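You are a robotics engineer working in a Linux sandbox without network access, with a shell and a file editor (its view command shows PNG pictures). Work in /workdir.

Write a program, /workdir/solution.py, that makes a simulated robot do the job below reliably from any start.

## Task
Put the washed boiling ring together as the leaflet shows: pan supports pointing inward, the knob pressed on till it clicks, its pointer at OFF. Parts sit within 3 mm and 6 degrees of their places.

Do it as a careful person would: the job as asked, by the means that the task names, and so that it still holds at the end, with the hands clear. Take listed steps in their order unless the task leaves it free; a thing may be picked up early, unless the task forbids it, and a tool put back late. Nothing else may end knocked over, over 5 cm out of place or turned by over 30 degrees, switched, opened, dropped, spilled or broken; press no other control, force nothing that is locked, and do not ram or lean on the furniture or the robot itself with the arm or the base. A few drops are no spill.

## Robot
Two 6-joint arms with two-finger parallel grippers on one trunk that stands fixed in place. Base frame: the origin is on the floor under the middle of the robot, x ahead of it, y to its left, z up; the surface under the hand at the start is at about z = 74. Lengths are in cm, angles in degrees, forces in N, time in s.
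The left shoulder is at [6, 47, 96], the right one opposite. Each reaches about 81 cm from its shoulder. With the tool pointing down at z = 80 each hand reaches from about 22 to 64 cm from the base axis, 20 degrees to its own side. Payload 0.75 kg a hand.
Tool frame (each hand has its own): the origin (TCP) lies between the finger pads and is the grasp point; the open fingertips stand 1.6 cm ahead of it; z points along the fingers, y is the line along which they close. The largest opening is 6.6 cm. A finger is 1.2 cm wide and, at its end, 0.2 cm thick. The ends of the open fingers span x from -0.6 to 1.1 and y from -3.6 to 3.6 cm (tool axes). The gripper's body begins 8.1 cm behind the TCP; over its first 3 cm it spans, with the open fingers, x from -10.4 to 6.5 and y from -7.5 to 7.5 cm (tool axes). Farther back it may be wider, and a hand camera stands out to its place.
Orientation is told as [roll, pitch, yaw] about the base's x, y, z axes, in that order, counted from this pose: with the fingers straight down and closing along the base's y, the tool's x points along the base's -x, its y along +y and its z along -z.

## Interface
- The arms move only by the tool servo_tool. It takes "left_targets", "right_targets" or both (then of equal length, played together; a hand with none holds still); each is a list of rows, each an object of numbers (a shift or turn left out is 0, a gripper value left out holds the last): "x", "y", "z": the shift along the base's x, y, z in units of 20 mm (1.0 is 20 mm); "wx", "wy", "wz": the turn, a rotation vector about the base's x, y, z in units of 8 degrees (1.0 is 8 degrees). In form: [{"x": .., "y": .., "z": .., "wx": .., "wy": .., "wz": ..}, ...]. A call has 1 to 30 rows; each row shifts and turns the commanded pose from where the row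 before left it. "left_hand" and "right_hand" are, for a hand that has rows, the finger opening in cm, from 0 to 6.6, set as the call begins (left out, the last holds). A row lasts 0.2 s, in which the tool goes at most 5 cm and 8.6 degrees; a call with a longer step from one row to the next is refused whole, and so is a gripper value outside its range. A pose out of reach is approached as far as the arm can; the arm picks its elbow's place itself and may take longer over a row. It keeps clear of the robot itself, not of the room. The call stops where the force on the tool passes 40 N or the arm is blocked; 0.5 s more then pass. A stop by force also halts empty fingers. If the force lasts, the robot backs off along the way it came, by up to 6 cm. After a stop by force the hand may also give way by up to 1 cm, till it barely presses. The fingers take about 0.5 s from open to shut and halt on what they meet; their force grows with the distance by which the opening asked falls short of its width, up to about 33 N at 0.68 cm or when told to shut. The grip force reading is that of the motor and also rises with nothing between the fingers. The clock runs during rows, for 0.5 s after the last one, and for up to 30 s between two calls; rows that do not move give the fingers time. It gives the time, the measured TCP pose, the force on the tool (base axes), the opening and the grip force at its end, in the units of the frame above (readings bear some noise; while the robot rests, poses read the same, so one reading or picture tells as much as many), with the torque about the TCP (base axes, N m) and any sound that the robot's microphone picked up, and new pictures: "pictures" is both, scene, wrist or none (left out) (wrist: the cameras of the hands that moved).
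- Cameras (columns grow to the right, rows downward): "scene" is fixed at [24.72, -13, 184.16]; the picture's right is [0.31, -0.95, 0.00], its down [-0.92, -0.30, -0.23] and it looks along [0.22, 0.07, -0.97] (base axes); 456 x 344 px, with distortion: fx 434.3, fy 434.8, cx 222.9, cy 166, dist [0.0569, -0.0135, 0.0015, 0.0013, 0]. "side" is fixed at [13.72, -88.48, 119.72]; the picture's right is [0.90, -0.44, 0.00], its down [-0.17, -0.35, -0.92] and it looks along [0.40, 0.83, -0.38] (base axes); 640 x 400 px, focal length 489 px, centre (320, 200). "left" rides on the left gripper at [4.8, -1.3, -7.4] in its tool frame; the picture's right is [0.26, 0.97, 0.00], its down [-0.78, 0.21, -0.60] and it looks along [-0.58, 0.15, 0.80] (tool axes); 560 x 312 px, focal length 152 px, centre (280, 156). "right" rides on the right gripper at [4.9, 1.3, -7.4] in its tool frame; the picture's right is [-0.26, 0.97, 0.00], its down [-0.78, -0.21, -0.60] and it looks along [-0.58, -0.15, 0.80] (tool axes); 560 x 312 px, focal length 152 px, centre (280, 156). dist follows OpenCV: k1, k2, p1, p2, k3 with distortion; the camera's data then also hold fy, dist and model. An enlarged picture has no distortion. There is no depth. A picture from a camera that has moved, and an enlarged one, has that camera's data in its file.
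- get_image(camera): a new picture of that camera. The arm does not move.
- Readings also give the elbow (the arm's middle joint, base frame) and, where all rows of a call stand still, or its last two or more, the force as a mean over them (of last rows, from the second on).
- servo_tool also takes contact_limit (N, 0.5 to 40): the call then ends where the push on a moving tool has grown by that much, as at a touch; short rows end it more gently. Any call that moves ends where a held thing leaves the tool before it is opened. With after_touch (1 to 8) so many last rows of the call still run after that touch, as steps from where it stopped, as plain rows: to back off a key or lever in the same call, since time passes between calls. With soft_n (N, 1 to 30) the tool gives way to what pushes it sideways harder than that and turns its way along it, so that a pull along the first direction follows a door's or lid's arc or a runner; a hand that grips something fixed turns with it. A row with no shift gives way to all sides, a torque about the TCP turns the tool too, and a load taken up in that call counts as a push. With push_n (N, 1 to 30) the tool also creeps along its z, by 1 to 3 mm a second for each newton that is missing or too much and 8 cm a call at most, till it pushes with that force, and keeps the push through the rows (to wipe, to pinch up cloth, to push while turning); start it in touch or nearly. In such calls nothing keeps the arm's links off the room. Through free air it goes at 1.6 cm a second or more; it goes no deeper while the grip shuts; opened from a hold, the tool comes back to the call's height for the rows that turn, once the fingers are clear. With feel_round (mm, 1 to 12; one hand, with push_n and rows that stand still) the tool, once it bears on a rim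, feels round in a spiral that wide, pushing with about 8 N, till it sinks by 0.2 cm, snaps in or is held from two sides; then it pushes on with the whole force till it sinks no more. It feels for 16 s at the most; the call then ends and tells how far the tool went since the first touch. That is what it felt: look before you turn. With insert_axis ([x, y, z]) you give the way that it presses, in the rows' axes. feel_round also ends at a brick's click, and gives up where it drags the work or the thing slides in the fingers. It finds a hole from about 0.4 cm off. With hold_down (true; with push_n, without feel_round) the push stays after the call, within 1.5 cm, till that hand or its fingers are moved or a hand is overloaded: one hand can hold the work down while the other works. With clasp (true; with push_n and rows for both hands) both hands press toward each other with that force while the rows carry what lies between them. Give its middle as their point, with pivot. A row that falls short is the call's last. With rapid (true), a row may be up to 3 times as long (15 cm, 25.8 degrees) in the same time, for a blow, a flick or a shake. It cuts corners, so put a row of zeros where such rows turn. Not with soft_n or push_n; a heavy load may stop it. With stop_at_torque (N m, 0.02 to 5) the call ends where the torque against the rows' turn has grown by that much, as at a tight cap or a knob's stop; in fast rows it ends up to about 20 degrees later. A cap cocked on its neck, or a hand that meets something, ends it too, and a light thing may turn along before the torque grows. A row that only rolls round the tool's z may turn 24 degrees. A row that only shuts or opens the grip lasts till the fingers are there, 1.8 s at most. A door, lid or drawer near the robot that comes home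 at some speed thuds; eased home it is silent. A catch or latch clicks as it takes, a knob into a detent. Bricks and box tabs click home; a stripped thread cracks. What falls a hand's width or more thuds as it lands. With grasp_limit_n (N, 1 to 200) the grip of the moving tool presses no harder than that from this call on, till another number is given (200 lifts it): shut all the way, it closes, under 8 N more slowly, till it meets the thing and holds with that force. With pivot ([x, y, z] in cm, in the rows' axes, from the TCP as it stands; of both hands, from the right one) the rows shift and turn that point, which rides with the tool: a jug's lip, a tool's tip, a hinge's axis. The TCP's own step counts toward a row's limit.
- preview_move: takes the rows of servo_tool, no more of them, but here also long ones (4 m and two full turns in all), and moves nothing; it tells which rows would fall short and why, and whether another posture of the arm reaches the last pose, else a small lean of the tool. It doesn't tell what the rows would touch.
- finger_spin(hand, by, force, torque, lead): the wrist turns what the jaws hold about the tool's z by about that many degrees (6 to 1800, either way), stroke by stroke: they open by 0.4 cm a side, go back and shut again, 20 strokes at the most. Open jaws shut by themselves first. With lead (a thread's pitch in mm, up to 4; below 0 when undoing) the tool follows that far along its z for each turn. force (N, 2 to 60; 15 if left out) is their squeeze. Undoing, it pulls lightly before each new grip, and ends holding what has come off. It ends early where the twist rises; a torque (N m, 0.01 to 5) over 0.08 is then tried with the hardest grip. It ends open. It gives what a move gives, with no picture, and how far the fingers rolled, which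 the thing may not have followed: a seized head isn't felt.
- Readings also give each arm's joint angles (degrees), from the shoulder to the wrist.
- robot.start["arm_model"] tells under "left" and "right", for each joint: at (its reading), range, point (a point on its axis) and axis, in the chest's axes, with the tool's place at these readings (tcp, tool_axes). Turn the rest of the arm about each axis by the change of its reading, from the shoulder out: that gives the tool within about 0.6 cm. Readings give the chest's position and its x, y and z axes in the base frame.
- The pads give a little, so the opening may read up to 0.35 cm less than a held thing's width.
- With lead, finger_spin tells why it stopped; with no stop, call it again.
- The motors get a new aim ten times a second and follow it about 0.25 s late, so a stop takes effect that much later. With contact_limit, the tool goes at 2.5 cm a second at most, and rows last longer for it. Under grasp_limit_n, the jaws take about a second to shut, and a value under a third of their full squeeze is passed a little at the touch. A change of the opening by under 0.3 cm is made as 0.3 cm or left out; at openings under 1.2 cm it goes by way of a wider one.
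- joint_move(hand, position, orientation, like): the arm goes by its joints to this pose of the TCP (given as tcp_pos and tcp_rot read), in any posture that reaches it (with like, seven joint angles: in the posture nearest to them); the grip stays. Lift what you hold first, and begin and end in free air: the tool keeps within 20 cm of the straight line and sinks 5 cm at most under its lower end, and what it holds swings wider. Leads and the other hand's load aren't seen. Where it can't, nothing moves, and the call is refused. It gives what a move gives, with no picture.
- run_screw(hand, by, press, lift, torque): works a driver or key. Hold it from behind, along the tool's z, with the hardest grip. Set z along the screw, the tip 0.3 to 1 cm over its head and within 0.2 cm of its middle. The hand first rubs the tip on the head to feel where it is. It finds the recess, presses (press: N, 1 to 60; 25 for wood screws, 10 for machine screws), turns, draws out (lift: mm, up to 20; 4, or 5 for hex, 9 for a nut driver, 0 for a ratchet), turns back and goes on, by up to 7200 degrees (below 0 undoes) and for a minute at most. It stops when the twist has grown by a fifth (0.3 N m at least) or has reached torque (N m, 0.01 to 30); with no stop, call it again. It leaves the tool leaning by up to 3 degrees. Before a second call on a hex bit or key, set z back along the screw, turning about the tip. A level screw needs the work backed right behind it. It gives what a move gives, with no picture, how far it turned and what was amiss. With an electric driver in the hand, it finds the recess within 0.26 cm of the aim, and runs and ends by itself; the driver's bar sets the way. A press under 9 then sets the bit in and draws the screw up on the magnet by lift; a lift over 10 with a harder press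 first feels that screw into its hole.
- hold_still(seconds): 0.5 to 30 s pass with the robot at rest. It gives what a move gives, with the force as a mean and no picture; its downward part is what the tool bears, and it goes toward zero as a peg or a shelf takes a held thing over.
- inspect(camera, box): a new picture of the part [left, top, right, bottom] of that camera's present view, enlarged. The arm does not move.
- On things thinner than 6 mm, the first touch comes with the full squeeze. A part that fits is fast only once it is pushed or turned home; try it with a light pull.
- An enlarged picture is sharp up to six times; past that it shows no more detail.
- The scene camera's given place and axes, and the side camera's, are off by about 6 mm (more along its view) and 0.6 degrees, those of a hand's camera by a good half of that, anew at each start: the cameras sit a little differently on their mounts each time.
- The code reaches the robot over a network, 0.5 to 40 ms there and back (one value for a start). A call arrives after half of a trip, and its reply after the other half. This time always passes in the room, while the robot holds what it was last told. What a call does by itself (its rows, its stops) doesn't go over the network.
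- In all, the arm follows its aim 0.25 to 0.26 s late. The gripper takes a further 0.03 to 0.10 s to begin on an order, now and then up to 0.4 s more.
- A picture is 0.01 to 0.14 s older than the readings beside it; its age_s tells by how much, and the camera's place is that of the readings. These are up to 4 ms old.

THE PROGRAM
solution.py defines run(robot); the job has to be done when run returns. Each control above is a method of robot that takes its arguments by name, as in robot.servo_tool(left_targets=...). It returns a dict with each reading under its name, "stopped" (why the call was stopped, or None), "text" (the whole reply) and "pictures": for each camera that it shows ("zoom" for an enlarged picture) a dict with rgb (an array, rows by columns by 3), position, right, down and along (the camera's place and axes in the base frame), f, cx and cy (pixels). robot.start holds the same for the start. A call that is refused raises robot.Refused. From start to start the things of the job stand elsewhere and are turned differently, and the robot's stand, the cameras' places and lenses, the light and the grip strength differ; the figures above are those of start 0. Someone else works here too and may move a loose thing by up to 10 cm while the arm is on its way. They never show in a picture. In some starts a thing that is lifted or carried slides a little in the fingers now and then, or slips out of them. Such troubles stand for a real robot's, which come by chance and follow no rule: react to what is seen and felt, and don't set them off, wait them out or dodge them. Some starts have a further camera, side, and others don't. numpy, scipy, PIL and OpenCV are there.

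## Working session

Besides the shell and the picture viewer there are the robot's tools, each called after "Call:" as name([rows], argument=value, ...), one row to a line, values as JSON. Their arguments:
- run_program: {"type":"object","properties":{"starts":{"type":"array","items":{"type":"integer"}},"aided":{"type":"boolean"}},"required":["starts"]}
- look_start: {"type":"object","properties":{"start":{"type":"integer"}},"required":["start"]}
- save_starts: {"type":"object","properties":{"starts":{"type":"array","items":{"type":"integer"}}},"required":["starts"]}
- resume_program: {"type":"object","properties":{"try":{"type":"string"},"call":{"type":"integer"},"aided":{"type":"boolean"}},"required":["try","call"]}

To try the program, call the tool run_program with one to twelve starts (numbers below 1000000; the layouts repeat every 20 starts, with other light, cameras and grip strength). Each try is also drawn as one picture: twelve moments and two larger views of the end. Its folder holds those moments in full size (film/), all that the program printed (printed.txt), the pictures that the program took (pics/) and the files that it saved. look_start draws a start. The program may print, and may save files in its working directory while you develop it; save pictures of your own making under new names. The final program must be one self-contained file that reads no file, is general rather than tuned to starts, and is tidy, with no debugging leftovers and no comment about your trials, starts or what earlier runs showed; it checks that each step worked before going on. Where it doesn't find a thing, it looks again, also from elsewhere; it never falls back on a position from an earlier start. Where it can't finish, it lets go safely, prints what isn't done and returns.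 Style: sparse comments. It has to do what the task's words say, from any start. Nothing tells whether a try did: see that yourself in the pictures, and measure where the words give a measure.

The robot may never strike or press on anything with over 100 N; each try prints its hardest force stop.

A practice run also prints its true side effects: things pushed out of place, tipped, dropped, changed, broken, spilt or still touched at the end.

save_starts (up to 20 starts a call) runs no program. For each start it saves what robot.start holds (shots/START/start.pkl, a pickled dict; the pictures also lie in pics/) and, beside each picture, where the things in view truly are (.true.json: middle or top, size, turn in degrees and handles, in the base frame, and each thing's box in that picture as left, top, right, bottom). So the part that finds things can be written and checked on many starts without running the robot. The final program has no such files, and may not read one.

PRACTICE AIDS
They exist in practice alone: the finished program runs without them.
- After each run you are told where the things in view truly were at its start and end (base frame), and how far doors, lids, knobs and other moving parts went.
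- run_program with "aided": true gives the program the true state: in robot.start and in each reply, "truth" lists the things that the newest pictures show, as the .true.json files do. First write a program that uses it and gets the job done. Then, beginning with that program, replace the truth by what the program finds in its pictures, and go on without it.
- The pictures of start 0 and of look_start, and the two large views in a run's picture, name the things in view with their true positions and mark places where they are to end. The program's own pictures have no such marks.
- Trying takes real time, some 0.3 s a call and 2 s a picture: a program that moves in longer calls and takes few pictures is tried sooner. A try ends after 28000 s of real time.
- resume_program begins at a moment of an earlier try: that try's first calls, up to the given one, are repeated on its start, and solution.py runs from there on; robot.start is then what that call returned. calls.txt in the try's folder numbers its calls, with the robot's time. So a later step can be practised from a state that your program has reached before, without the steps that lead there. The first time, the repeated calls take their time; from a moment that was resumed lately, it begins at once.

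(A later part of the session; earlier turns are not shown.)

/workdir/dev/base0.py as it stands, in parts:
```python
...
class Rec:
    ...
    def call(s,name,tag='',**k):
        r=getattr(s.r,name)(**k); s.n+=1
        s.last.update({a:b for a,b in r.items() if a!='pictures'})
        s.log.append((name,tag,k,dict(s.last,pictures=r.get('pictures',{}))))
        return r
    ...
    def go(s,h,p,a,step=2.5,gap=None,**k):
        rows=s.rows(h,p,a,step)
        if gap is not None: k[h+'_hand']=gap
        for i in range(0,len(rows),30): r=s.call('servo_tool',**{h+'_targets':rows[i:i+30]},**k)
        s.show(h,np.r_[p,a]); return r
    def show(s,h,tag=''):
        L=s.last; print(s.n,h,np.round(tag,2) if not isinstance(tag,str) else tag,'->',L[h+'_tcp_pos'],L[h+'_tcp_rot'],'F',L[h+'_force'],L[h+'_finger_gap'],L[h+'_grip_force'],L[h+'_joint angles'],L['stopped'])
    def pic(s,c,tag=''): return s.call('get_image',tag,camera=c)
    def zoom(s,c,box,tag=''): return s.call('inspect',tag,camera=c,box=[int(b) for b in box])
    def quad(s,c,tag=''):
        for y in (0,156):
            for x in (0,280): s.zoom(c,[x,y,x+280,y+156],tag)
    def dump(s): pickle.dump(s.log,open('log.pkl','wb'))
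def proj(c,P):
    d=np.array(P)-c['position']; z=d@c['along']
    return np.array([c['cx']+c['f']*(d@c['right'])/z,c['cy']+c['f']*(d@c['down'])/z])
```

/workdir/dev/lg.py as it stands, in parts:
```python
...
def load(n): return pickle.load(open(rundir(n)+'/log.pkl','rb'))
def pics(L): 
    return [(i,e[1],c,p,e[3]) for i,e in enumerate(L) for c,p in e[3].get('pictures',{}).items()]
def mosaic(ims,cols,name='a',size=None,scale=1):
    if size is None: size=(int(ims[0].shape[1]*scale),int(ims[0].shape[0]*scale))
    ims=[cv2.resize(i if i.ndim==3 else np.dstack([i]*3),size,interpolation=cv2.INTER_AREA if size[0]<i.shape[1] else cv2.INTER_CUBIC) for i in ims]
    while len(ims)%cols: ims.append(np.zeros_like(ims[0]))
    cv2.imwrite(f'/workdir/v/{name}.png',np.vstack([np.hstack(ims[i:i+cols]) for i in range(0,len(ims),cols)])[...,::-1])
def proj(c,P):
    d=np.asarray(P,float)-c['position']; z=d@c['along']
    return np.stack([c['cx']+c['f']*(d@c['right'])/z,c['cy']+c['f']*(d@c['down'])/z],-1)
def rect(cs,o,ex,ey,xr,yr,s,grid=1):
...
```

Call:
run_program(starts=[0])

```text
start 0: the program ran to its end; ended at 33 s after 77 calls; force stops 0; side effects: none; picture: runs/005_start0/film.png
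truly, at the start (base frame, cm): boiling ring body middle [44.8, -9.1, 78.5], turned -89.0 degrees; pan support middle [28.4, -41.1, 78.1], turned -100.0 degrees; pan support middle [38.0, -41.7, 78.1], turned -81.0 degrees; pan support middle [47.1, -38.2, 78.1], turned -98.0 degrees; pan support middle [67.6, -39.5, 78.1], turned -84.0 degrees; drip dish middle [37.2, 25.7, 74.9], turned -109.0 degrees; burner head middle [57.1, 15.7, 76.5], turned -91.0 degrees; large flame crown middle [33.5, -29.4, 75.1], turned -89.0 degrees; burner cover ring middle [58.0, -31.0, 74.4], turned -86.0 degrees; small flame crown middle [59.5, 26.3, 75.7], turned -118.0 degrees; burner cap middle [68.3, 26.9, 74.8], turned -84.0 degrees; gas knob middle [47.7, -28.0, 75.1], turned -88.0 degrees
truly, at the end (base frame, cm): boiling ring body middle [44.8, -9.1, 78.5], turned -89.0 degrees; pan support middle [28.4, -41.1, 78.1], turned -100.0 degrees; pan support middle [38.0, -41.7, 78.1], turned -81.0 degrees; pan support middle [47.1, -38.2, 78.1], turned -98.0 degrees; pan support middle [67.6, -39.5, 78.1], turned -84.0 degrees; drip dish middle [37.2, 25.7, 74.9], turned -109.0 degrees; burner head middle [57.1, 15.7, 76.5], turned -91.0 degrees; large flame crown middle [33.5, -29.4, 75.1], turned -89.0 degrees; burner cover ring middle [58.0, -31.0, 74.4], turned -86.0 degrees; small flame crown middle [59.5, 26.3, 75.7], turned -118.0 degrees; burner cap middle [68.3, 26.9, 74.8], turned -84.0 degrees; gas knob middle [47.7, -28.0, 75.1], turned -88.0 degrees; black tray middle [88.0, 43.0, 75.2], turned -90.0 degrees; red tea towel middle [88.9, 44.7, 76.9], its own corners [[85.9, 43.6, 74.5], [86.8, 31.9, 74.8], [84.5, 48.2, 78.5], [84.0, 61.2, 76.3]], 19% lying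 open
1 left [ 35  45 100   0   0   0] -> [34.95, 45.05, 100.56] [-0.7, 0.2, -0.1] F [3.2, 0.2, 2.2] 6.6 0.2 [3.4, -11.8, 0.0, 113.4, 0.7, 78.6, 3.1] None
2 right [36 -9 95  0  0  0] -> [35.86, -9.42, 94.94] [-0.3, 0.1, 0.1] F [-5.9, -7.0, -1.0] 6.6 0.1 [51.6, 26.2, 0.0, 74.2, -0.1, 80.0, 51.4] None
3 right [33.  -9.  85.5  0.   0.   0. ] -> [33.09, -9.09, 85.93] [0.4, -0.5, 0.1] F [0.5, 1.0, 2.4] 6.6 0.1 [54.5, 28.7, 0.0, 88.2, -0.1, 62.5, 54.4] None
10 right [30 -9 85  0  0  0] -> [29.91, -9.26, 84.24] [-0.8, 0.3, 0.2] F [6.3, 8.3, -2.5] 6.6 0.0 [57.7, 27.9, 0.0, 93.3, -0.2, 59.7, 57.5] None
17 right [ 38.  -17.   85.5   0.    0.    0. ] -> [37.74, -17.22, 84.82] [-0.6, 0.5, 0.0] F [6.3, 4.8, -1.7] 6.6 0.0 [43.2, 25.4, 0.0, 96.4, -0.1, 59.0, 43.2] None
24 right [ 38.  -19.   85.5   0.    0.   45. ] -> [37.75, -19.06, 84.87] [1.0, 1.3, 44.8] F [7.0, 7.2, -2.3] 6.6 0.0 [40.9, 23.7, 0.0, 99.0, 1.1, 58.7, -4.5] None
31 right [ 38.  -15.   85.5   0.    0.  -45. ] -> [37.79, -15.48, 85.62] [-0.1, -0.5, -44.8] F [-5.9, -5.3, -0.4] 6.6 0.0 [45.0, 26.3, 0.0, 93.0, -0.6, 60.8, 90.0] None
38 right [44 -9 87  0  0  0] -> [43.65, -9.26, 86.87] [0.1, 0.2, -0.2] F [-8.4, -7.2, -0.2] 6.6 0.1 [45.0, 41.5, 0.0, 63.3, 0.2, 75.3, 45.1] None
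45 right [ 44  -9 100   0   0   0] -> [43.87, -8.97, 99.03] [-0.5, 0.8, 0.3] F [-5.6, -4.4, -4.6] 6.6 0.0 [45.0, 41.4, 0.0, 40.1, 0.2, 99.4, 44.7] None
46 right [ 35 -25 105   0   0   0] -> [35.28, -24.69, 104.8] [0.0, 0.4, 0.0] F [5.8, 5.0, 2.3] 6.6 0.1 [37.2, 1.9, 0.0, 90.0, 0.3, 88.4, 37.1] None
47 left [48 50 84  0  0  0] -> [47.3, 49.92, 84.38] [-1.0, 0.8, -0.2] F [-6.4, -1.3, 1.1] 6.6 0.1 [-4.5, 22.6, 0.0, 102.1, 1.1, 56.3, -5.3] None
48 left  -> [47.39, 49.94, 84.33] [-1.0, 0.8, -0.2] F [-5.9, 0.5, 1.5] 6.6 0.1 [-4.5, 22.8, 0.0, 101.8, 1.1, 56.2, -5.3] None
54 left  -> [47.43, 49.99, 84.34] [-1.1, 0.7, -0.3] F [-4.6, -0.4, 1.9] 5.02 0.0 [-4.6, 22.9, 0.0, 101.7, 1.3, 56.2, -5.6] None
60 left  -> [47.49, 49.96, 84.31] [-1.2, 0.6, -0.1] F [-3.6, 0.0, 1.6] 3.0 0.1 [-4.6, 22.9, 0.0, 101.7, 1.4, 56.2, -5.6] None
66 left  -> [47.5, 50.02, 84.32] [-1.1, 0.6, -0.2] F [-3.9, -0.3, 1.9] 1.49 0.0 [-4.6, 22.9, 0.0, 101.7, 1.2, 56.2, -5.6] None
72 left  -> [47.52, 49.98, 84.32] [-1.2, 0.6, -0.3] F [-4.0, -0.4, 1.9] 0.0 25.6 [-4.6, 22.9, 0.0, 101.6, 1.4, 56.2, -5.8] None
```

```bash
cd /workdir/dev; python3 -c "
from lg import *
P=pics(load(5))
print([(i,t) for i,t,c,p,r in P if c!='zoom'])
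mosaic([p['rgb'] for i,t,c,p,r in P if t in('stem','sock','boss') and c=='zoom'],2,'a',scale=1.3)
Z=[p['rgb'] for i,t,c,p,r in P if t=='f' and c=='zoom']
Z=[np.vstack([np.hstack(Z[i:i+2]),np.hstack(Z[i+2:i+4])]) for i in range(0,20,4)]
g=lambda z:(255*(z/255.)**0.55).astype(np.uint8)
mosaic([g(Z[0]),g(Z[2]),g(Z[4])],1,'b')
"
```

```text
[(0, ''), (0, ''), (0, ''), (0, ''), (4, 'stem'), (11, 'stem'), (18, 'sock'), (25, 'sock'), (32, 'sock'), (39, 'boss'), (49, 'f'), (55, 'f'), (61, 'f'), (67, 'f'), (73, 'f')]
```

View /workdir/v/a.png

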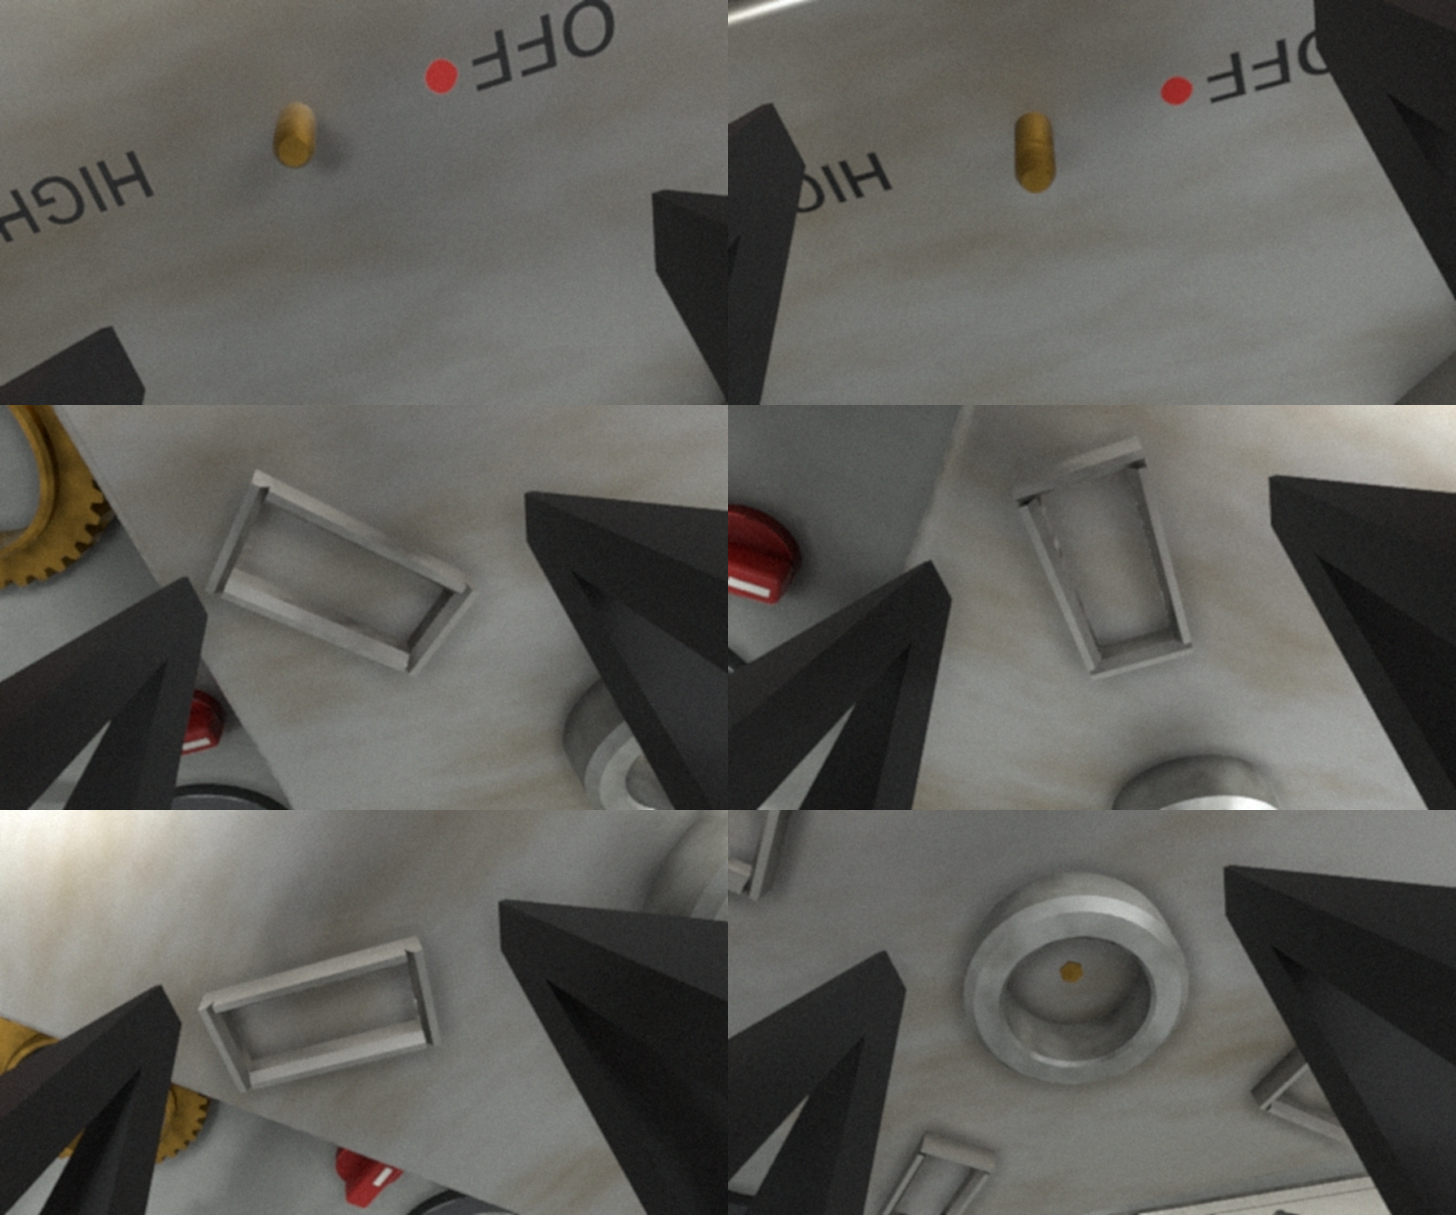

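View /workdir/v/b.png

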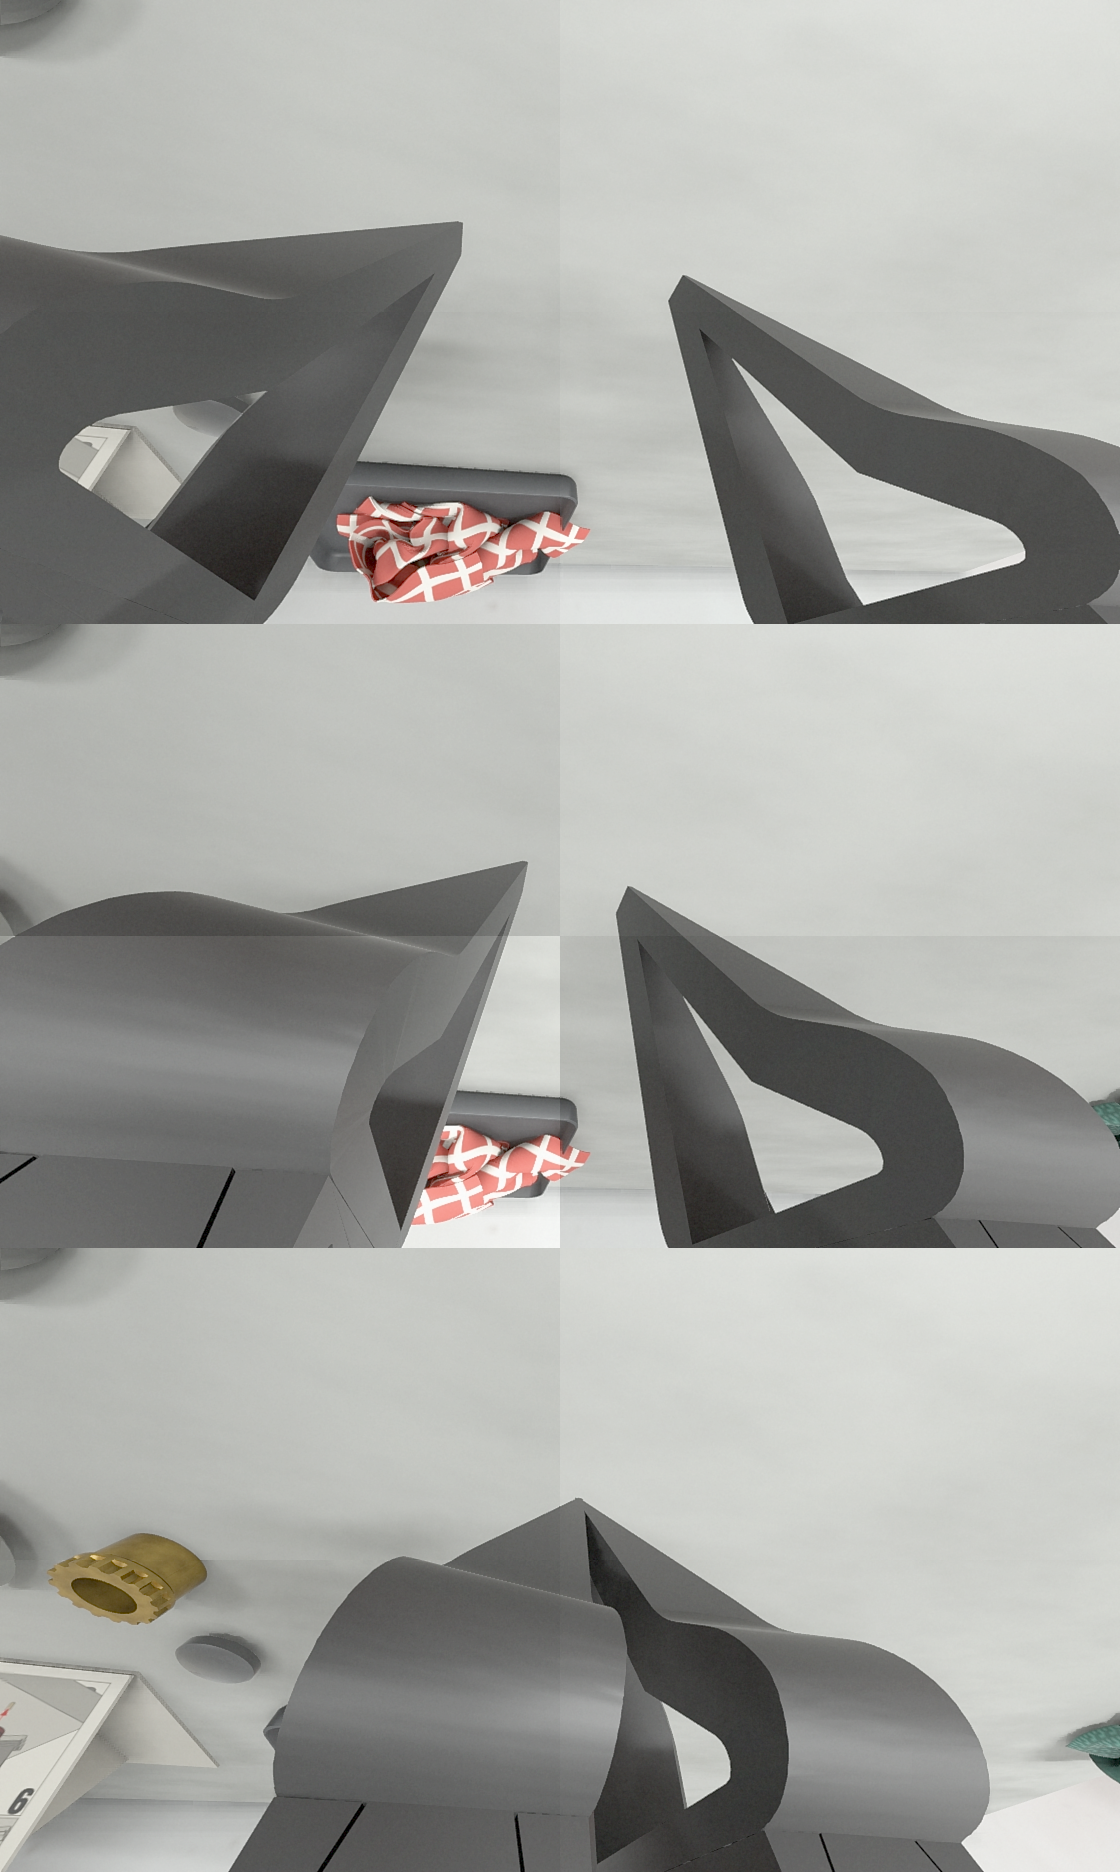

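```bash
mkdir -p /workdir/src; cd /workdir/src; cat > a_head.py <<'EOF'
"""Puts the boiling ring together: dish, head, large crown, cover ring, small crown, cap, supports, knob.

Edge models of the parts are fitted to the pictures. Poses are 4 x 4 matrices, lengths are in cm.
"""
import cv2
import numpy as np
from scipy.optimize import least_squares
from scipy.spatial import ConvexHull
from scipy.spatial.transform import Rotation

DEG = np.pi / 180
UP = np.array([0., 0., 1.])
TOOL_DOWN = np.diag([-1., 1., -1.])


def pose(at=(0, 0, 0), rot=None, yaw=0.):
    T = np.eye(4)
    T[:3, :3] = turn([0, 0, yaw * DEG]) if rot is None else rot
    T[:3, 3] = at
    return T


def turn(vector):
    return Rotation.from_rotvec(vector).as_matrix()


def inv(T):
    return pose(-T[:3, :3].T @ T[:3, 3], T[:3, :3].T)


def apply(T, points):
    return np.asarray(points, float) @ T[:3, :3].T + T[:3, 3]


def nudge(step):
    return pose(step[:3], turn(step[3:]))


def change(A, B):
    """Shift and rotation vector that lead from A to B, in A's axes."""
    D = inv(A) @ B
    return np.r_[D[:3, 3], Rotation.from_matrix(D[:3, :3]).as_rotvec()]


def spread(shift, tilt, yaw=None):
    """Covariance of a pose from standard deviations in cm and degrees."""
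    angles = np.r_[np.broadcast_to(tilt, 2), np.max(tilt) if yaw is None else yaw]
    return np.diag(np.r_[np.broadcast_to(shift, 3), angles * DEG] ** 2)


def carried(cov, T):
    """Covariance of X @ T from that of X."""
    R, t = T[:3, :3].T, T[:3, 3]
    A = np.block([[R, R @ np.cross(t, np.eye(3))], [np.zeros((3, 3)), R]])
    return A @ cov @ A.T


def yaw_of(T):
    return np.arctan2(T[1, 0], T[0, 0]) / DEG


def tilt_of(T):
    return np.arccos(np.clip(T[2, 2], -1, 1)) / DEG


def wrap(angle):
    return (angle + 180) % 360 - 180


def norm(v):
    return np.linalg.norm(v, axis=-1)

EOF
cat > b_shapes.py <<'EOF'

# ---------------------------------------------------------------- shapes

def along_lines(lines, step):
    """Points and tangents along straight lines; step(point) is the spacing wanted there."""
    a, b = np.reshape(lines, (-1, 2, 3)).transpose(1, 0, 2)
    count = np.maximum(1, np.round(norm(b - a) / step((a + b) / 2))).astype(int)
    line = np.repeat(np.arange(len(a)), count)
    t = (np.arange(len(line)) - (np.cumsum(count) - count)[line] + .5) / count[line]
    return a[line] + t[:, None] * (b - a)[line], ((b - a) / norm(b - a)[:, None])[line]


class Lathe:
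    """A solid of revolution from its closed (radius, height) outline; soft lists corners that show no edge."""

    def __init__(self, outline, at=(0, 0, 0), soft=()):
        self.outline, self.at, self.soft = np.array(outline, float), np.array(at, float), soft

    def edges(self, eye, step):
        e = eye - self.at
        found, lines = [], []
        for i, ((r, z), (r2, z2)) in enumerate(zip(self.outline, np.roll(self.outline, -1, 0))):
            if r > 0 and i not in self.soft:
                n = max(8, int(2 * np.pi * r / step(self.at + z * UP)))
                a = (np.arange(n) + .37 * i) * 2 * np.pi / n
                found.append((np.c_[r * np.cos(a), r * np.sin(a), z + 0 * a] + self.at,
                              np.c_[-np.sin(a), np.cos(a), 0 * a]))
            if z2 - z > .25 and r > 0:
                c = (r + (r2 - r) / (z2 - z) * (e[2] - z)) / max(norm(e[:2]), 1e-6)
                for a in np.arctan2(e[1], e[0]) + np.array([1, -1]) * np.arccos(c) if abs(c) < .95 else ():
                    out = np.array([np.cos(a), np.sin(a), 0])
                    lines.append([self.at + r * out + z * UP, self.at + r2 * out + z2 * UP])
        return found + ([along_lines(lines, step)] if lines else [])

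    def hides(self, points, rays):
        p = points - self.at
        hit = np.zeros(len(p), bool)
        for (r, z), (r2, z2) in zip(self.outline, np.roll(self.outline, -1, 0)):
            if abs(z2 - z) < 1e-3:
                t = (z - p[:, 2]) / (rays[:, 2] + 1e-12)
                radius = norm(p[:, :2] + t[:, None] * rays[:, :2])
                hit |= (t > .006) & (t < 1) & (radius > min(r, r2)) & (radius < max(r, r2))
            elif r or r2:
                k = (r2 - r) / (z2 - z)
                m, n = r + k * (p[:, 2] - z), k * rays[:, 2]
                a = (rays[:, :2] ** 2).sum(1) - n * n + 1e-12
                b = (p[:, :2] * rays[:, :2]).sum(1) - m * n
                disc = b * b - a * ((p[:, :2] ** 2).sum(1) - m * m)
                for sign in (1, -1):
                    t = (-b + sign * np.sqrt(np.abs(disc))) / a
                    h = p[:, 2] + t * rays[:, 2]
                    hit |= (disc > 0) & (t > .006) & (t < 1) & (h > min(z, z2)) & (h < max(z, z2))
        return hit


class Block:
    """The convex hull of some points; lines, if given, are the only edges that it shows."""

    def __init__(self, points, lines=None):
        points = np.array(points, float)
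        hull = ConvexHull(points)
        self.planes = np.unique(hull.equations.round(5), axis=0)
        if lines is None:
            lines = [points[np.delete(hull.simplices[i], k)] for i in range(len(hull.simplices)) for k in range(3)
                     if hull.neighbors[i, k] > i
                     and hull.equations[i, :3] @ hull.equations[hull.neighbors[i, k], :3] < .97]
        self.lines = lines

    def edges(self, eye, step):
        return [along_lines(self.lines, step)] if len(self.lines) else []

    def hides(self, points, rays):
        room = -(points @ self.planes[:, :3].T + self.planes[:, 3]) - .01
        speed = rays @ self.planes[:, :3].T + 1e-12
        t = room / speed
        return np.where(speed < 0, t, 0).max(1).clip(0) < np.where(speed > 0, t, 1).min(1).clip(None, 1)


class Paint:
    """Closed outlines on a level face."""

    def __init__(self, outlines, z):
        self.lines = [[(*a, z), (*b, z)] for o in outlines for a, b in zip(o, np.roll(o, -1, 0))]

    def edges(self, eye, step):
        return [along_lines(self.lines, step)]

    def hides(self, points, rays):
        return np.zeros(len(points), bool)


def box(xs, ys, zs):
    return [(x, y, z) for x in xs for y in ys for z in zs]


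def circle(x, y, r, n=12):
    return [(x + r * np.cos(a), y + r * np.sin(a)) for a in np.arange(n) * 2 * np.pi / n]


def edge_points(things, eye, step):
    """Edge samples of [(shapes, pose), ...], in the frame that these poses share."""
    found = [(apply(T, p), t @ T[:3, :3].T) for shapes, T in things for shape in shapes
             for p, t in shape.edges(apply(inv(T), eye), lambda q: step(apply(T, q)))]
    return np.vstack([p for p, _ in found]), np.vstack([t for _, t in found])


def hidden(things, points, eye):
    hit = np.zeros(len(points), bool)
    for shapes, T in things:
        local, local_eye = apply(inv(T), points), apply(inv(T), eye)
        for shape in shapes:
            hit[~hit] = shape.hides(local[~hit], local_eye - local[~hit])
    return hit

EOF
cat > d_fit.py <<'EOF'

# ---------------------------------------------------------------- fitting

class Picture:
    """A picture without distortion, with what the fitting needs of it."""

    def __init__(self, data):
        self.rgb, self.f = np.ascontiguousarray(data['rgb']), data['f']
        self.centre = np.array([data['cx'], data['cy']]) - .5
        self.size = np.array(self.rgb.shape[1::-1])
        axes = np.column_stack([data['right'], data['down'], data['along']])
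        self.camera = pose(data['position'], Rotation.from_matrix(axes).as_matrix())
        self.smooth = cv2.GaussianBlur(np.sqrt(self.rgb.astype(np.float32) + 12) * 20, (0, 0), .8)
        self.noise = max(.15, float(np.median(norm(np.diff(self.smooth[::3], axis=1)))))
        self._near = None

    def pixel(self, points):
        return self.f * points[..., :2] / np.maximum(points[..., 2:], 1e-3) + self.centre

    def inside(self, uv, margin=3):
        return ((uv > margin) & (uv < self.size - 1 - margin)).all(-1)

    def strength(self, gradient):
        excess = np.maximum(gradient - 1.3 * self.noise, 0)
        return excess / (excess + 2.5 * self.noise)

    def near(self):
        """For eight directions and three widths: how near to each pixel an edge of that direction runs."""
        if self._near is None:
            image = cv2.GaussianBlur(self.smooth, (0, 0), .7)
            gx, gy = (cv2.Sobel(image, -1, a, 1 - a, scale=1 / 8) for a in (1, 0))
            xx, xy, yy = (gx * gx).sum(2), (gx * gy).sum(2), (gy * gy).sum(2)
            angle, size = np.arctan2(2 * xy, xx - yy), np.sqrt(xx + yy)
            power = self.strength(1.5 * size) * (size >= cv2.blur(size, (5, 5)))
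            maps = np.zeros((3, 8) + size.shape, np.float32)
            for k in range(8):
                part = power * np.maximum(np.cos(angle - k * np.pi / 4), 0) ** 2
                for level, w in enumerate((3, 7, 13)):
                    wide = cv2.dilate(part, np.ones((w, w), np.uint8))
                    maps[level, k] = cv2.blur(wide, (w, w)) - .7 * cv2.blur(wide, (3 * w + 8,) * 2)
            self._near = maps
        return self._near

    def crossings(self, uv, normal, reach):
        """Places and strengths of the edges that cross each normal."""
        s = np.arange(-reach - 2, reach + 3)
        total = 0
        for side in (-1.5, 0, 1.5):
            m = (uv + side * normal[:, ::-1] * [-1, 1])[:, None] + s[:, None] * normal[:, None]
            total = total + cv2.remap(self.smooth, m.astype(np.float32), None, cv2.INTER_LINEAR,
                                      borderMode=cv2.BORDER_REPLICATE)
        g = norm(total[:, 2:] - total[:, :-2]) / 6
        a, b, c = g[:, :-2], g[:, 1:-1], g[:, 2:]
        peak = (b > a) & (b >= c)
        return s[2:-2] + peak * (c - a) / (2 * (2 * b - a - c) + 1e-6), peak * self.strength(b)


class Fit:
    """Fits the pose, in the camera's frame, of a rigid group of things; screens only hide parts of it."""

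    def __init__(self, pictures, things, guess, cov, screens=(), tries=3):
        self.pictures = sorted(pictures, key=lambda p: -p.f)
        self.things, self.screens, self.guess, self.prior = things, list(screens), guess, np.linalg.inv(cov)
        starts = [guess] + (self.search(cov, tries) if tries else [])
        results = [self.refine(T, (3, 1.6), 7) for T in starts]
        best = max(results, key=lambda r: r[0])[1]
        _, self.pose, self.cov, self.match, self.count = self.refine(best, (1.6, 1.1, .9), 4)

    def samples(self, T, spacing):
        """For each picture: the visible edge points that no sharper one shows, and their normals there."""
        eye = inv(T)[:3, 3]
        f = self.pictures[0].f
        points, tangents = edge_points(self.things, eye, lambda q: spacing * norm(q - eye) / f)
        seen = apply(T, points)
        shown = [p.inside(p.pixel(seen)) & (seen[:, 2] > 2) for p in self.pictures]
        free = np.any(shown, 0)
        free[free] = ~hidden(self.things, points[free], eye)
        free[free] = ~hidden(self.screens, seen[free], np.zeros(3))
        for picture, inside in zip(self.pictures, shown):
            uv = picture.pixel(seen)
            t = (picture.pixel(seen + .01 * tangents @ T[:3, :3].T) - uv) * norm(seen)[:, None] * 100 / picture.f
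            take = free & inside & (norm(t) > .25) & (np.random.RandomState(0).rand(len(uv)) < norm(t) * picture.f / f)
            free &= ~inside
            if take.any():
                yield picture, points[take], t[take, ::-1] * [-1, 1] / norm(t[take])[:, None]

    def search(self, cov, keep):
        """Draws poses around the guess and narrows down on the best."""
        rng = np.random.RandomState(1)
        sets = list(self.samples(self.guess, 8))
        total = sum(len(p) for _, p, _ in sets)
        if total < 10:
            return []
        sets = [(pic, p[::1 + total // 250], n[::1 + total // 250]) for pic, p, n in sets]
        root = np.linalg.cholesky(cov)
        draws = rng.randn(3000, 6) * 1.2
        for level, count, width in ((2, 60, .3), (2, 40, .16), (1, 30, .08), (1, 20, .04), (0, 0, 0)):
            steps = draws @ root.T
            R, t = self.guess[:3, :3] @ turn(steps[:, 3:]), apply(self.guess, steps[:, :3])
            score = 0
            for picture, points, normal in sets:
                uv = picture.pixel(points @ R.transpose(0, 2, 1) + t[:, None])
                u, v = (uv + .5).clip(0, picture.size - 1).astype(int).transpose(2, 0, 1)
                k = np.round(np.arctan2(normal[:, 1], normal[:, 0]) * 8 / np.pi).astype(int) % 8
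                score = score + (picture.near()[level, k, v, u] * picture.inside(uv, 0)).sum(1)
            score = score / sum(len(p) for _, p, _ in sets) - .001 * (draws ** 2).sum(1)
            draws = draws[np.argsort(-score)]
            if count:
                jitter = rng.randn(900, 6) * width * rng.choice([.5, 1, 2], (900, 1))
                draws = np.vstack([draws[:count], draws[np.arange(900) % count] + jitter])
        chosen = []
        for d in draws[:150]:
            if len(chosen) < keep and all(norm(d - c) > .5 for c in chosen):
                chosen.append(d)
        return [self.guess @ nudge(root @ d) for d in chosen]

    def refine(self, T, widths, spacing):
        for width in widths:
            found = []
            for picture, points, normal in self.samples(T, spacing):
                seen = apply(T, points)
                slope = np.c_[normal, -(normal * seen[:, :2]).sum(1) / seen[:, 2]] * picture.f / seen[:, 2:]
                slope = slope @ T[:3, :3]
                found.append((np.c_[slope, np.cross(points, slope)],
                              *picture.crossings(picture.pixel(seen), normal, int(3 * width + 1))))
            if not found:
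                return -np.inf, T, np.linalg.inv(self.prior), 0., 0
            J, places, power = (np.vstack(a) for a in zip(*found))
            off, step = change(self.guess, T), np.zeros(6)
            share = spacing / 12 / (1 + len(J) * spacing / 2500)
            for _ in range(8):
                kernel = power * np.exp(-.5 * ((places - (J @ step)[:, None]) / width) ** 2)
                mass = kernel.sum(1)
                weight = share * mass ** 2 / (mass ** 2 + .1) / (.6 * width) ** 2
                information = J.T @ (weight[:, None] * J) + self.prior
                target = (kernel * places).sum(1) / (mass + 1e-9)
                step = np.linalg.solve(information, J.T @ (weight * target) - self.prior @ off)
            T = T @ nudge(step)
        best = kernel.max(1)
        value = share * 2 * (best - .15).sum() - .5 * (off + step) @ self.prior @ (off + step)
        return value, T, np.linalg.inv(information), float(np.mean(best > .2)), len(J)

EOF
cd /workdir/dev; cat > eng.py <<'EOF'
import os,sys
for f in sorted(os.listdir('/workdir/src')):
    if f.endswith('.py'): exec(compile(open('/workdir/src/'+f).read(),f,'exec'))
from lg import *
np.set_printoptions(precision=2,suppress=True,linewidth=170)
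def overlay(pic,things,T,screens=(),col=(0,255,0),im=None,sc=1,sp=3):
    if im is None: im=cv2.resize(pic.rgb,None,fx=sc,fy=sc,interpolation=cv2.INTER_CUBIC)
    f=Fit.__new__(Fit); f.pictures=[pic]; f.things=things; f.screens=list(screens)
    for _,P,n in f.samples(T,sp):
        for u,v in (pic.pixel(apply(T,P))+.5)*sc: im[min(int(v),im.shape[0]-1),min(int(u),im.shape[1]-1)]=col
    return im
def tcp(r,h): return pose(r[h+'_tcp_pos'],Rotation.from_euler('xyz',r[h+'_tcp_rot'],degrees=True).as_matrix()@TOOL_DOWN)
def fmt(s): return np.r_[s[:3],s[3:]/DEG]
EOF
python3 -c "
from eng import *
for n,h in((4,'right'),(5,'left')):
  M=[inv(tcp(r,h))@Picture(p).camera for i,t,c,p,r in pics(load(n)) if c==h]
  print(np.round(np.mean(M,0),4),np.std(M,0).max())
for i in (1,2,3):
  d=pickle.load(open(f'/workdir/shots/{i}/start.pkl','rb'))
  print([np.round((inv(tcp(d,h))@Picture(d['pictures'][h]).camera)[:3,2:].T,3).tolist() for h in('left','right')])
# finger tip corners by triangulation over gaps
P=[(i,p,r) for i,t,c,p,r in pics(load(5)) if t=='f' and c=='zoom']
C=inv(tcp(P[0][2],'left'))@Picture(P[0][1]).camera
def ray(u,v): d=C[:3,:3]@[(u-560)/304.2,(v-312)/304.2,1]; return d/norm(d)
def tri(obs):
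    A=0;b=0
    for u,v,dy in obs:
        d=ray(u,v); o=C[:3,3]-[0,dy,0]; M=np.eye(3)-np.outer(d,d); A=A+M; b=b+M@o
    return np.linalg.solve(A,b)
print(tri([(462,223,-3.3),(528,862-624,-1.5),(578,1499-1248,0)]))
print(tri([(683,276,3.3),(628,886-624,1.5),(578,1499-1248,0)]))
print(tri([(669,300,3.3),(616,913-624,1.5)]),tri([(462,254,-3.3),(521,893-624,-1.5)]))
print(tri([(750,610,3.3),(661,1225-624,1.5)]))
print('outer',tri([(880,405,3.3),(775,1013-624,1.5),(668,1620-1248,0)]),tri([(950,412,3.3),(870,1021-624,1.5),(780,1628-1248,0)]))
"
```

```text
[[-0.26 -0.78 -0.58  4.84]
 [ 0.97 -0.21 -0.15  1.29]
 [-0.   -0.6   0.8  -7.45]
 [ 0.    0.    0.    1.  ]] 0.025497656587609347
[[ 0.26 -0.78 -0.58  4.83]
 [ 0.97  0.21  0.15 -1.29]
 [-0.   -0.6   0.8  -7.4 ]
 [ 0.    0.    0.    1.  ]] 0.018284287064074888
[[[-0.576, 0.154, 0.803], [4.858, -1.31, -7.408]], [[-0.576, -0.152, 0.803], [4.858, 1.261, -7.466]]]
[[[-0.577, 0.152, 0.803], [4.872, -1.258, -7.384]], [[-0.577, -0.153, 0.802], [4.911, 1.297, -7.463]]]
[[[-0.577, 0.154, 0.803], [4.852, -1.298, -7.394]], [[-0.577, -0.152, 0.803], [4.855, 1.261, -7.475]]]
[1.23 0.2  0.73]
[1.3  0.17 0.62]
[0.36 0.19 0.66] [0.13 0.2  0.96]
[-1.84  0.82 -6.13]
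outer [ 2.42  0.75 -4.74] [ 2.28  2.76 -4.36]
```

```bash
cd /workdir; cat dev/base0.py - > solution.py <<'EOF'
def run(robot):
    s=Rec(robot); sd=robot.start['pictures']['side']
    def side(tag):
        u,v=proj(sd,np.array(s.last['right_tcp_pos'])+[0,0,4]); s.zoom('side',[u-100,v-62,u+100,v+62],tag)
    try:
        s.go('right',[35,-42,102],[0,0,-24.6])
        for g in (6.6,3,0):
            s.call('servo_tool',right_targets=[{}]*5,right_hand=g); s.show('right'); side('y')
        s.go('right',[35,-42,102],[0,0,65.4])
        for g in (6.6,3,0):
            s.call('servo_tool',right_targets=[{}]*5,right_hand=g); s.show('right'); side('x')
        s.go('right',[40,-9,102],[0,0,0],gap=6.6)
        s.go('right',[42,-9,90],[0,0,0])
        for g in (6.6,5,3,1.5,0):
            s.call('servo_tool',right_targets=[{}]*5,right_hand=g); s.show('right'); s.quad('right','f')
    finally: s.dump()
EOF
```

```text
(no output)
```

Call:
run_program(starts=[0])

```text
start 0: the program ran to its end; ended at 31 s after 41 calls; force stops 0; side effects: none; picture: runs/006_start0/film.png
truly, at the start (base frame, cm): boiling ring body middle [44.8, -9.1, 78.5], turned -89.0 degrees; pan support middle [28.4, -41.1, 78.1], turned -100.0 degrees; pan support middle [38.0, -41.7, 78.1], turned -81.0 degrees; pan support middle [47.1, -38.2, 78.1], turned -98.0 degrees; pan support middle [67.6, -39.5, 78.1], turned -84.0 degrees; drip dish middle [37.2, 25.7, 74.9], turned -109.0 degrees; burner head middle [57.1, 15.7, 76.5], turned -91.0 degrees; large flame crown middle [33.5, -29.4, 75.1], turned -89.0 degrees; burner cover ring middle [58.0, -31.0, 74.4], turned -86.0 degrees; small flame crown middle [59.5, 26.3, 75.7], turned -118.0 degrees; burner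 cap middle [68.3, 26.9, 74.8], turned -84.0 degrees; gas knob middle [47.7, -28.0, 75.1], turned -88.0 degrees
truly, at the end (base frame, cm): boiling ring body middle [44.8, -9.1, 78.5], turned -89.0 degrees; pan support middle [28.4, -41.1, 78.1], turned -100.0 degrees; pan support middle [38.0, -41.7, 78.1], turned -81.0 degrees; pan support middle [47.1, -38.2, 78.1], turned -98.0 degrees; pan support middle [67.6, -39.5, 78.1], turned -84.0 degrees; drip dish middle [37.2, 25.7, 74.9], turned -109.0 degrees; burner head middle [57.1, 15.7, 76.5], turned -91.0 degrees; large flame crown middle [33.5, -29.4, 75.1], turned -89.0 degrees; burner cover ring middle [58.0, -31.0, 74.4], turned -86.0 degrees; small flame crown middle [59.5, 26.3, 75.7], turned -118.0 degrees; burner cap middle [68.3, 26.9, 74.8], turned -84.0 degrees; gas knob middle [47.7, -28.0, 75.1], turned -88.0 degrees; boiling ring leaflet middle [80.9, -3.2, 87.3], turned -93.0 degrees
1 right [ 35.  -42.  102.    0.    0.  -24.6] -> [35.04, -41.8, 102.14] [0.1, 0.2, -24.6] F [8.0, 0.9, 1.9] 6.6 0.2 [10.0, -11.5, 0.0, 110.1, 0.3, 81.6, 34.5] None
2 right  -> [35.02, -41.82, 102.15] [0.2, 0.2, -24.6] F [6.1, 1.2, 0.9] 6.6 0.1 [10.0, -11.5, 0.0, 110.1, 0.3, 81.5, 34.4] None
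4 right  -> [34.98, -41.88, 102.11] [0.2, 0.2, -24.5] F [4.7, 0.0, 0.2] 3.0 0.1 [9.8, -11.6, 0.0, 110.2, 0.3, 81.5, 34.3] None
6 right  -> [34.97, -41.88, 102.11] [0.2, 0.3, -24.5] F [3.9, 0.2, 0.7] 0.0 25.9 [9.8, -11.6, 0.0, 110.2, 0.3, 81.6, 34.3] None
8 right [ 35.  -42.  102.    0.    0.   65.4] -> [34.76, -42.03, 102.13] [1.7, -0.3, 64.9] F [-3.9, -0.7, -2.8] 0.0 25.8 [9.0, -11.3, 0.0, 109.9, 1.1, 82.6, -56.1] None
9 right  -> [34.78, -42.02, 102.15] [1.6, -0.3, 65.3] F [-2.4, -0.5, -1.9] 6.6 0.1 [9.0, -11.3, 0.0, 109.9, 1.1, 82.6, -56.5] None
11 right  -> [34.79, -42.02, 102.17] [1.8, -0.2, 65.3] F [-5.3, -1.4, -3.0] 3.0 0.0 [9.0, -11.2, 0.0, 109.7, 1.2, 82.9, -56.5] None
13 right  -> [34.83, -42.01, 102.19] [1.8, -0.2, 65.3] F [-3.3, -0.4, -0.5] 0.0 26.2 [9.0, -11.2, 0.0, 109.6, 1.2, 82.9, -56.5] None
15 right [ 40  -9 102   0   0   0] -> [39.97, -9.05, 101.81] [0.4, 0.1, 0.1] F [-8.6, -9.5, -4.9] 6.57 0.2 [48.0, 32.3, 0.0, 50.8, 0.4, 96.7, 48.0] None
16 right [42 -9 90  0  0  0] -> [41.81, -8.88, 90.43] [0.5, -0.1, 0.0] F [1.2, 1.5, 2.7] 6.57 0.0 [46.7, 36.9, 0.0, 64.6, 0.3, 78.1, 46.6] None
17 right  -> [41.82, -8.9, 90.32] [0.4, -0.1, 0.0] F [0.4, 1.6, 3.1] 6.57 0.0 [46.7, 37.0, 0.0, 64.8, 0.3, 77.9, 46.6] None
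22 right  -> [41.87, -8.98, 90.22] [0.4, 0.0, 0.0] F [1.8, 2.4, 2.3] 4.95 0.1 [46.6, 37.0, 0.0, 64.9, 0.3, 77.8, 46.4] None
27 right  -> [41.83, -9.03, 89.97] [0.4, -0.1, 0.0] F [3.2, 3.0, 1.9] 2.97 0.0 [46.6, 37.0, 0.0, 65.4, 0.3, 77.3, 46.4] None
32 right  -> [41.84, -9.02, 89.93] [0.4, -0.1, 0.0] F [4.1, 3.4, 1.8] 1.45 0.0 [46.6, 37.0, 0.0, 65.4, 0.3, 77.2, 46.4] None
37 right  -> [41.77, -9.08, 89.9] [0.2, 0.1, 0.0] F [-2.3, -1.1, 1.1] 0.0 26.0 [46.6, 37.0, 0.0, 65.4, 0.3, 77.5, 46.4] None
```

```bash
cd /workdir/dev; python3 -c "
from eng import *
P=[(t,p,r) for i,t,c,p,r in pics(load(6)) if t in('x','y')]
ims=[]
for t,p,r in P:
    T=tcp(r,'right'); p=dict(p,rgb=(255*(p['rgb']/255.)**.6).astype(np.uint8))
    ims.append(rect([p],T[:3,3],T[:3,0] if t=='y' else T[:3,1],-T[:3,2],(-8,8),(-3,11),32))
mosaic(ims,3,'a')
"
```

```text
(no output)
```

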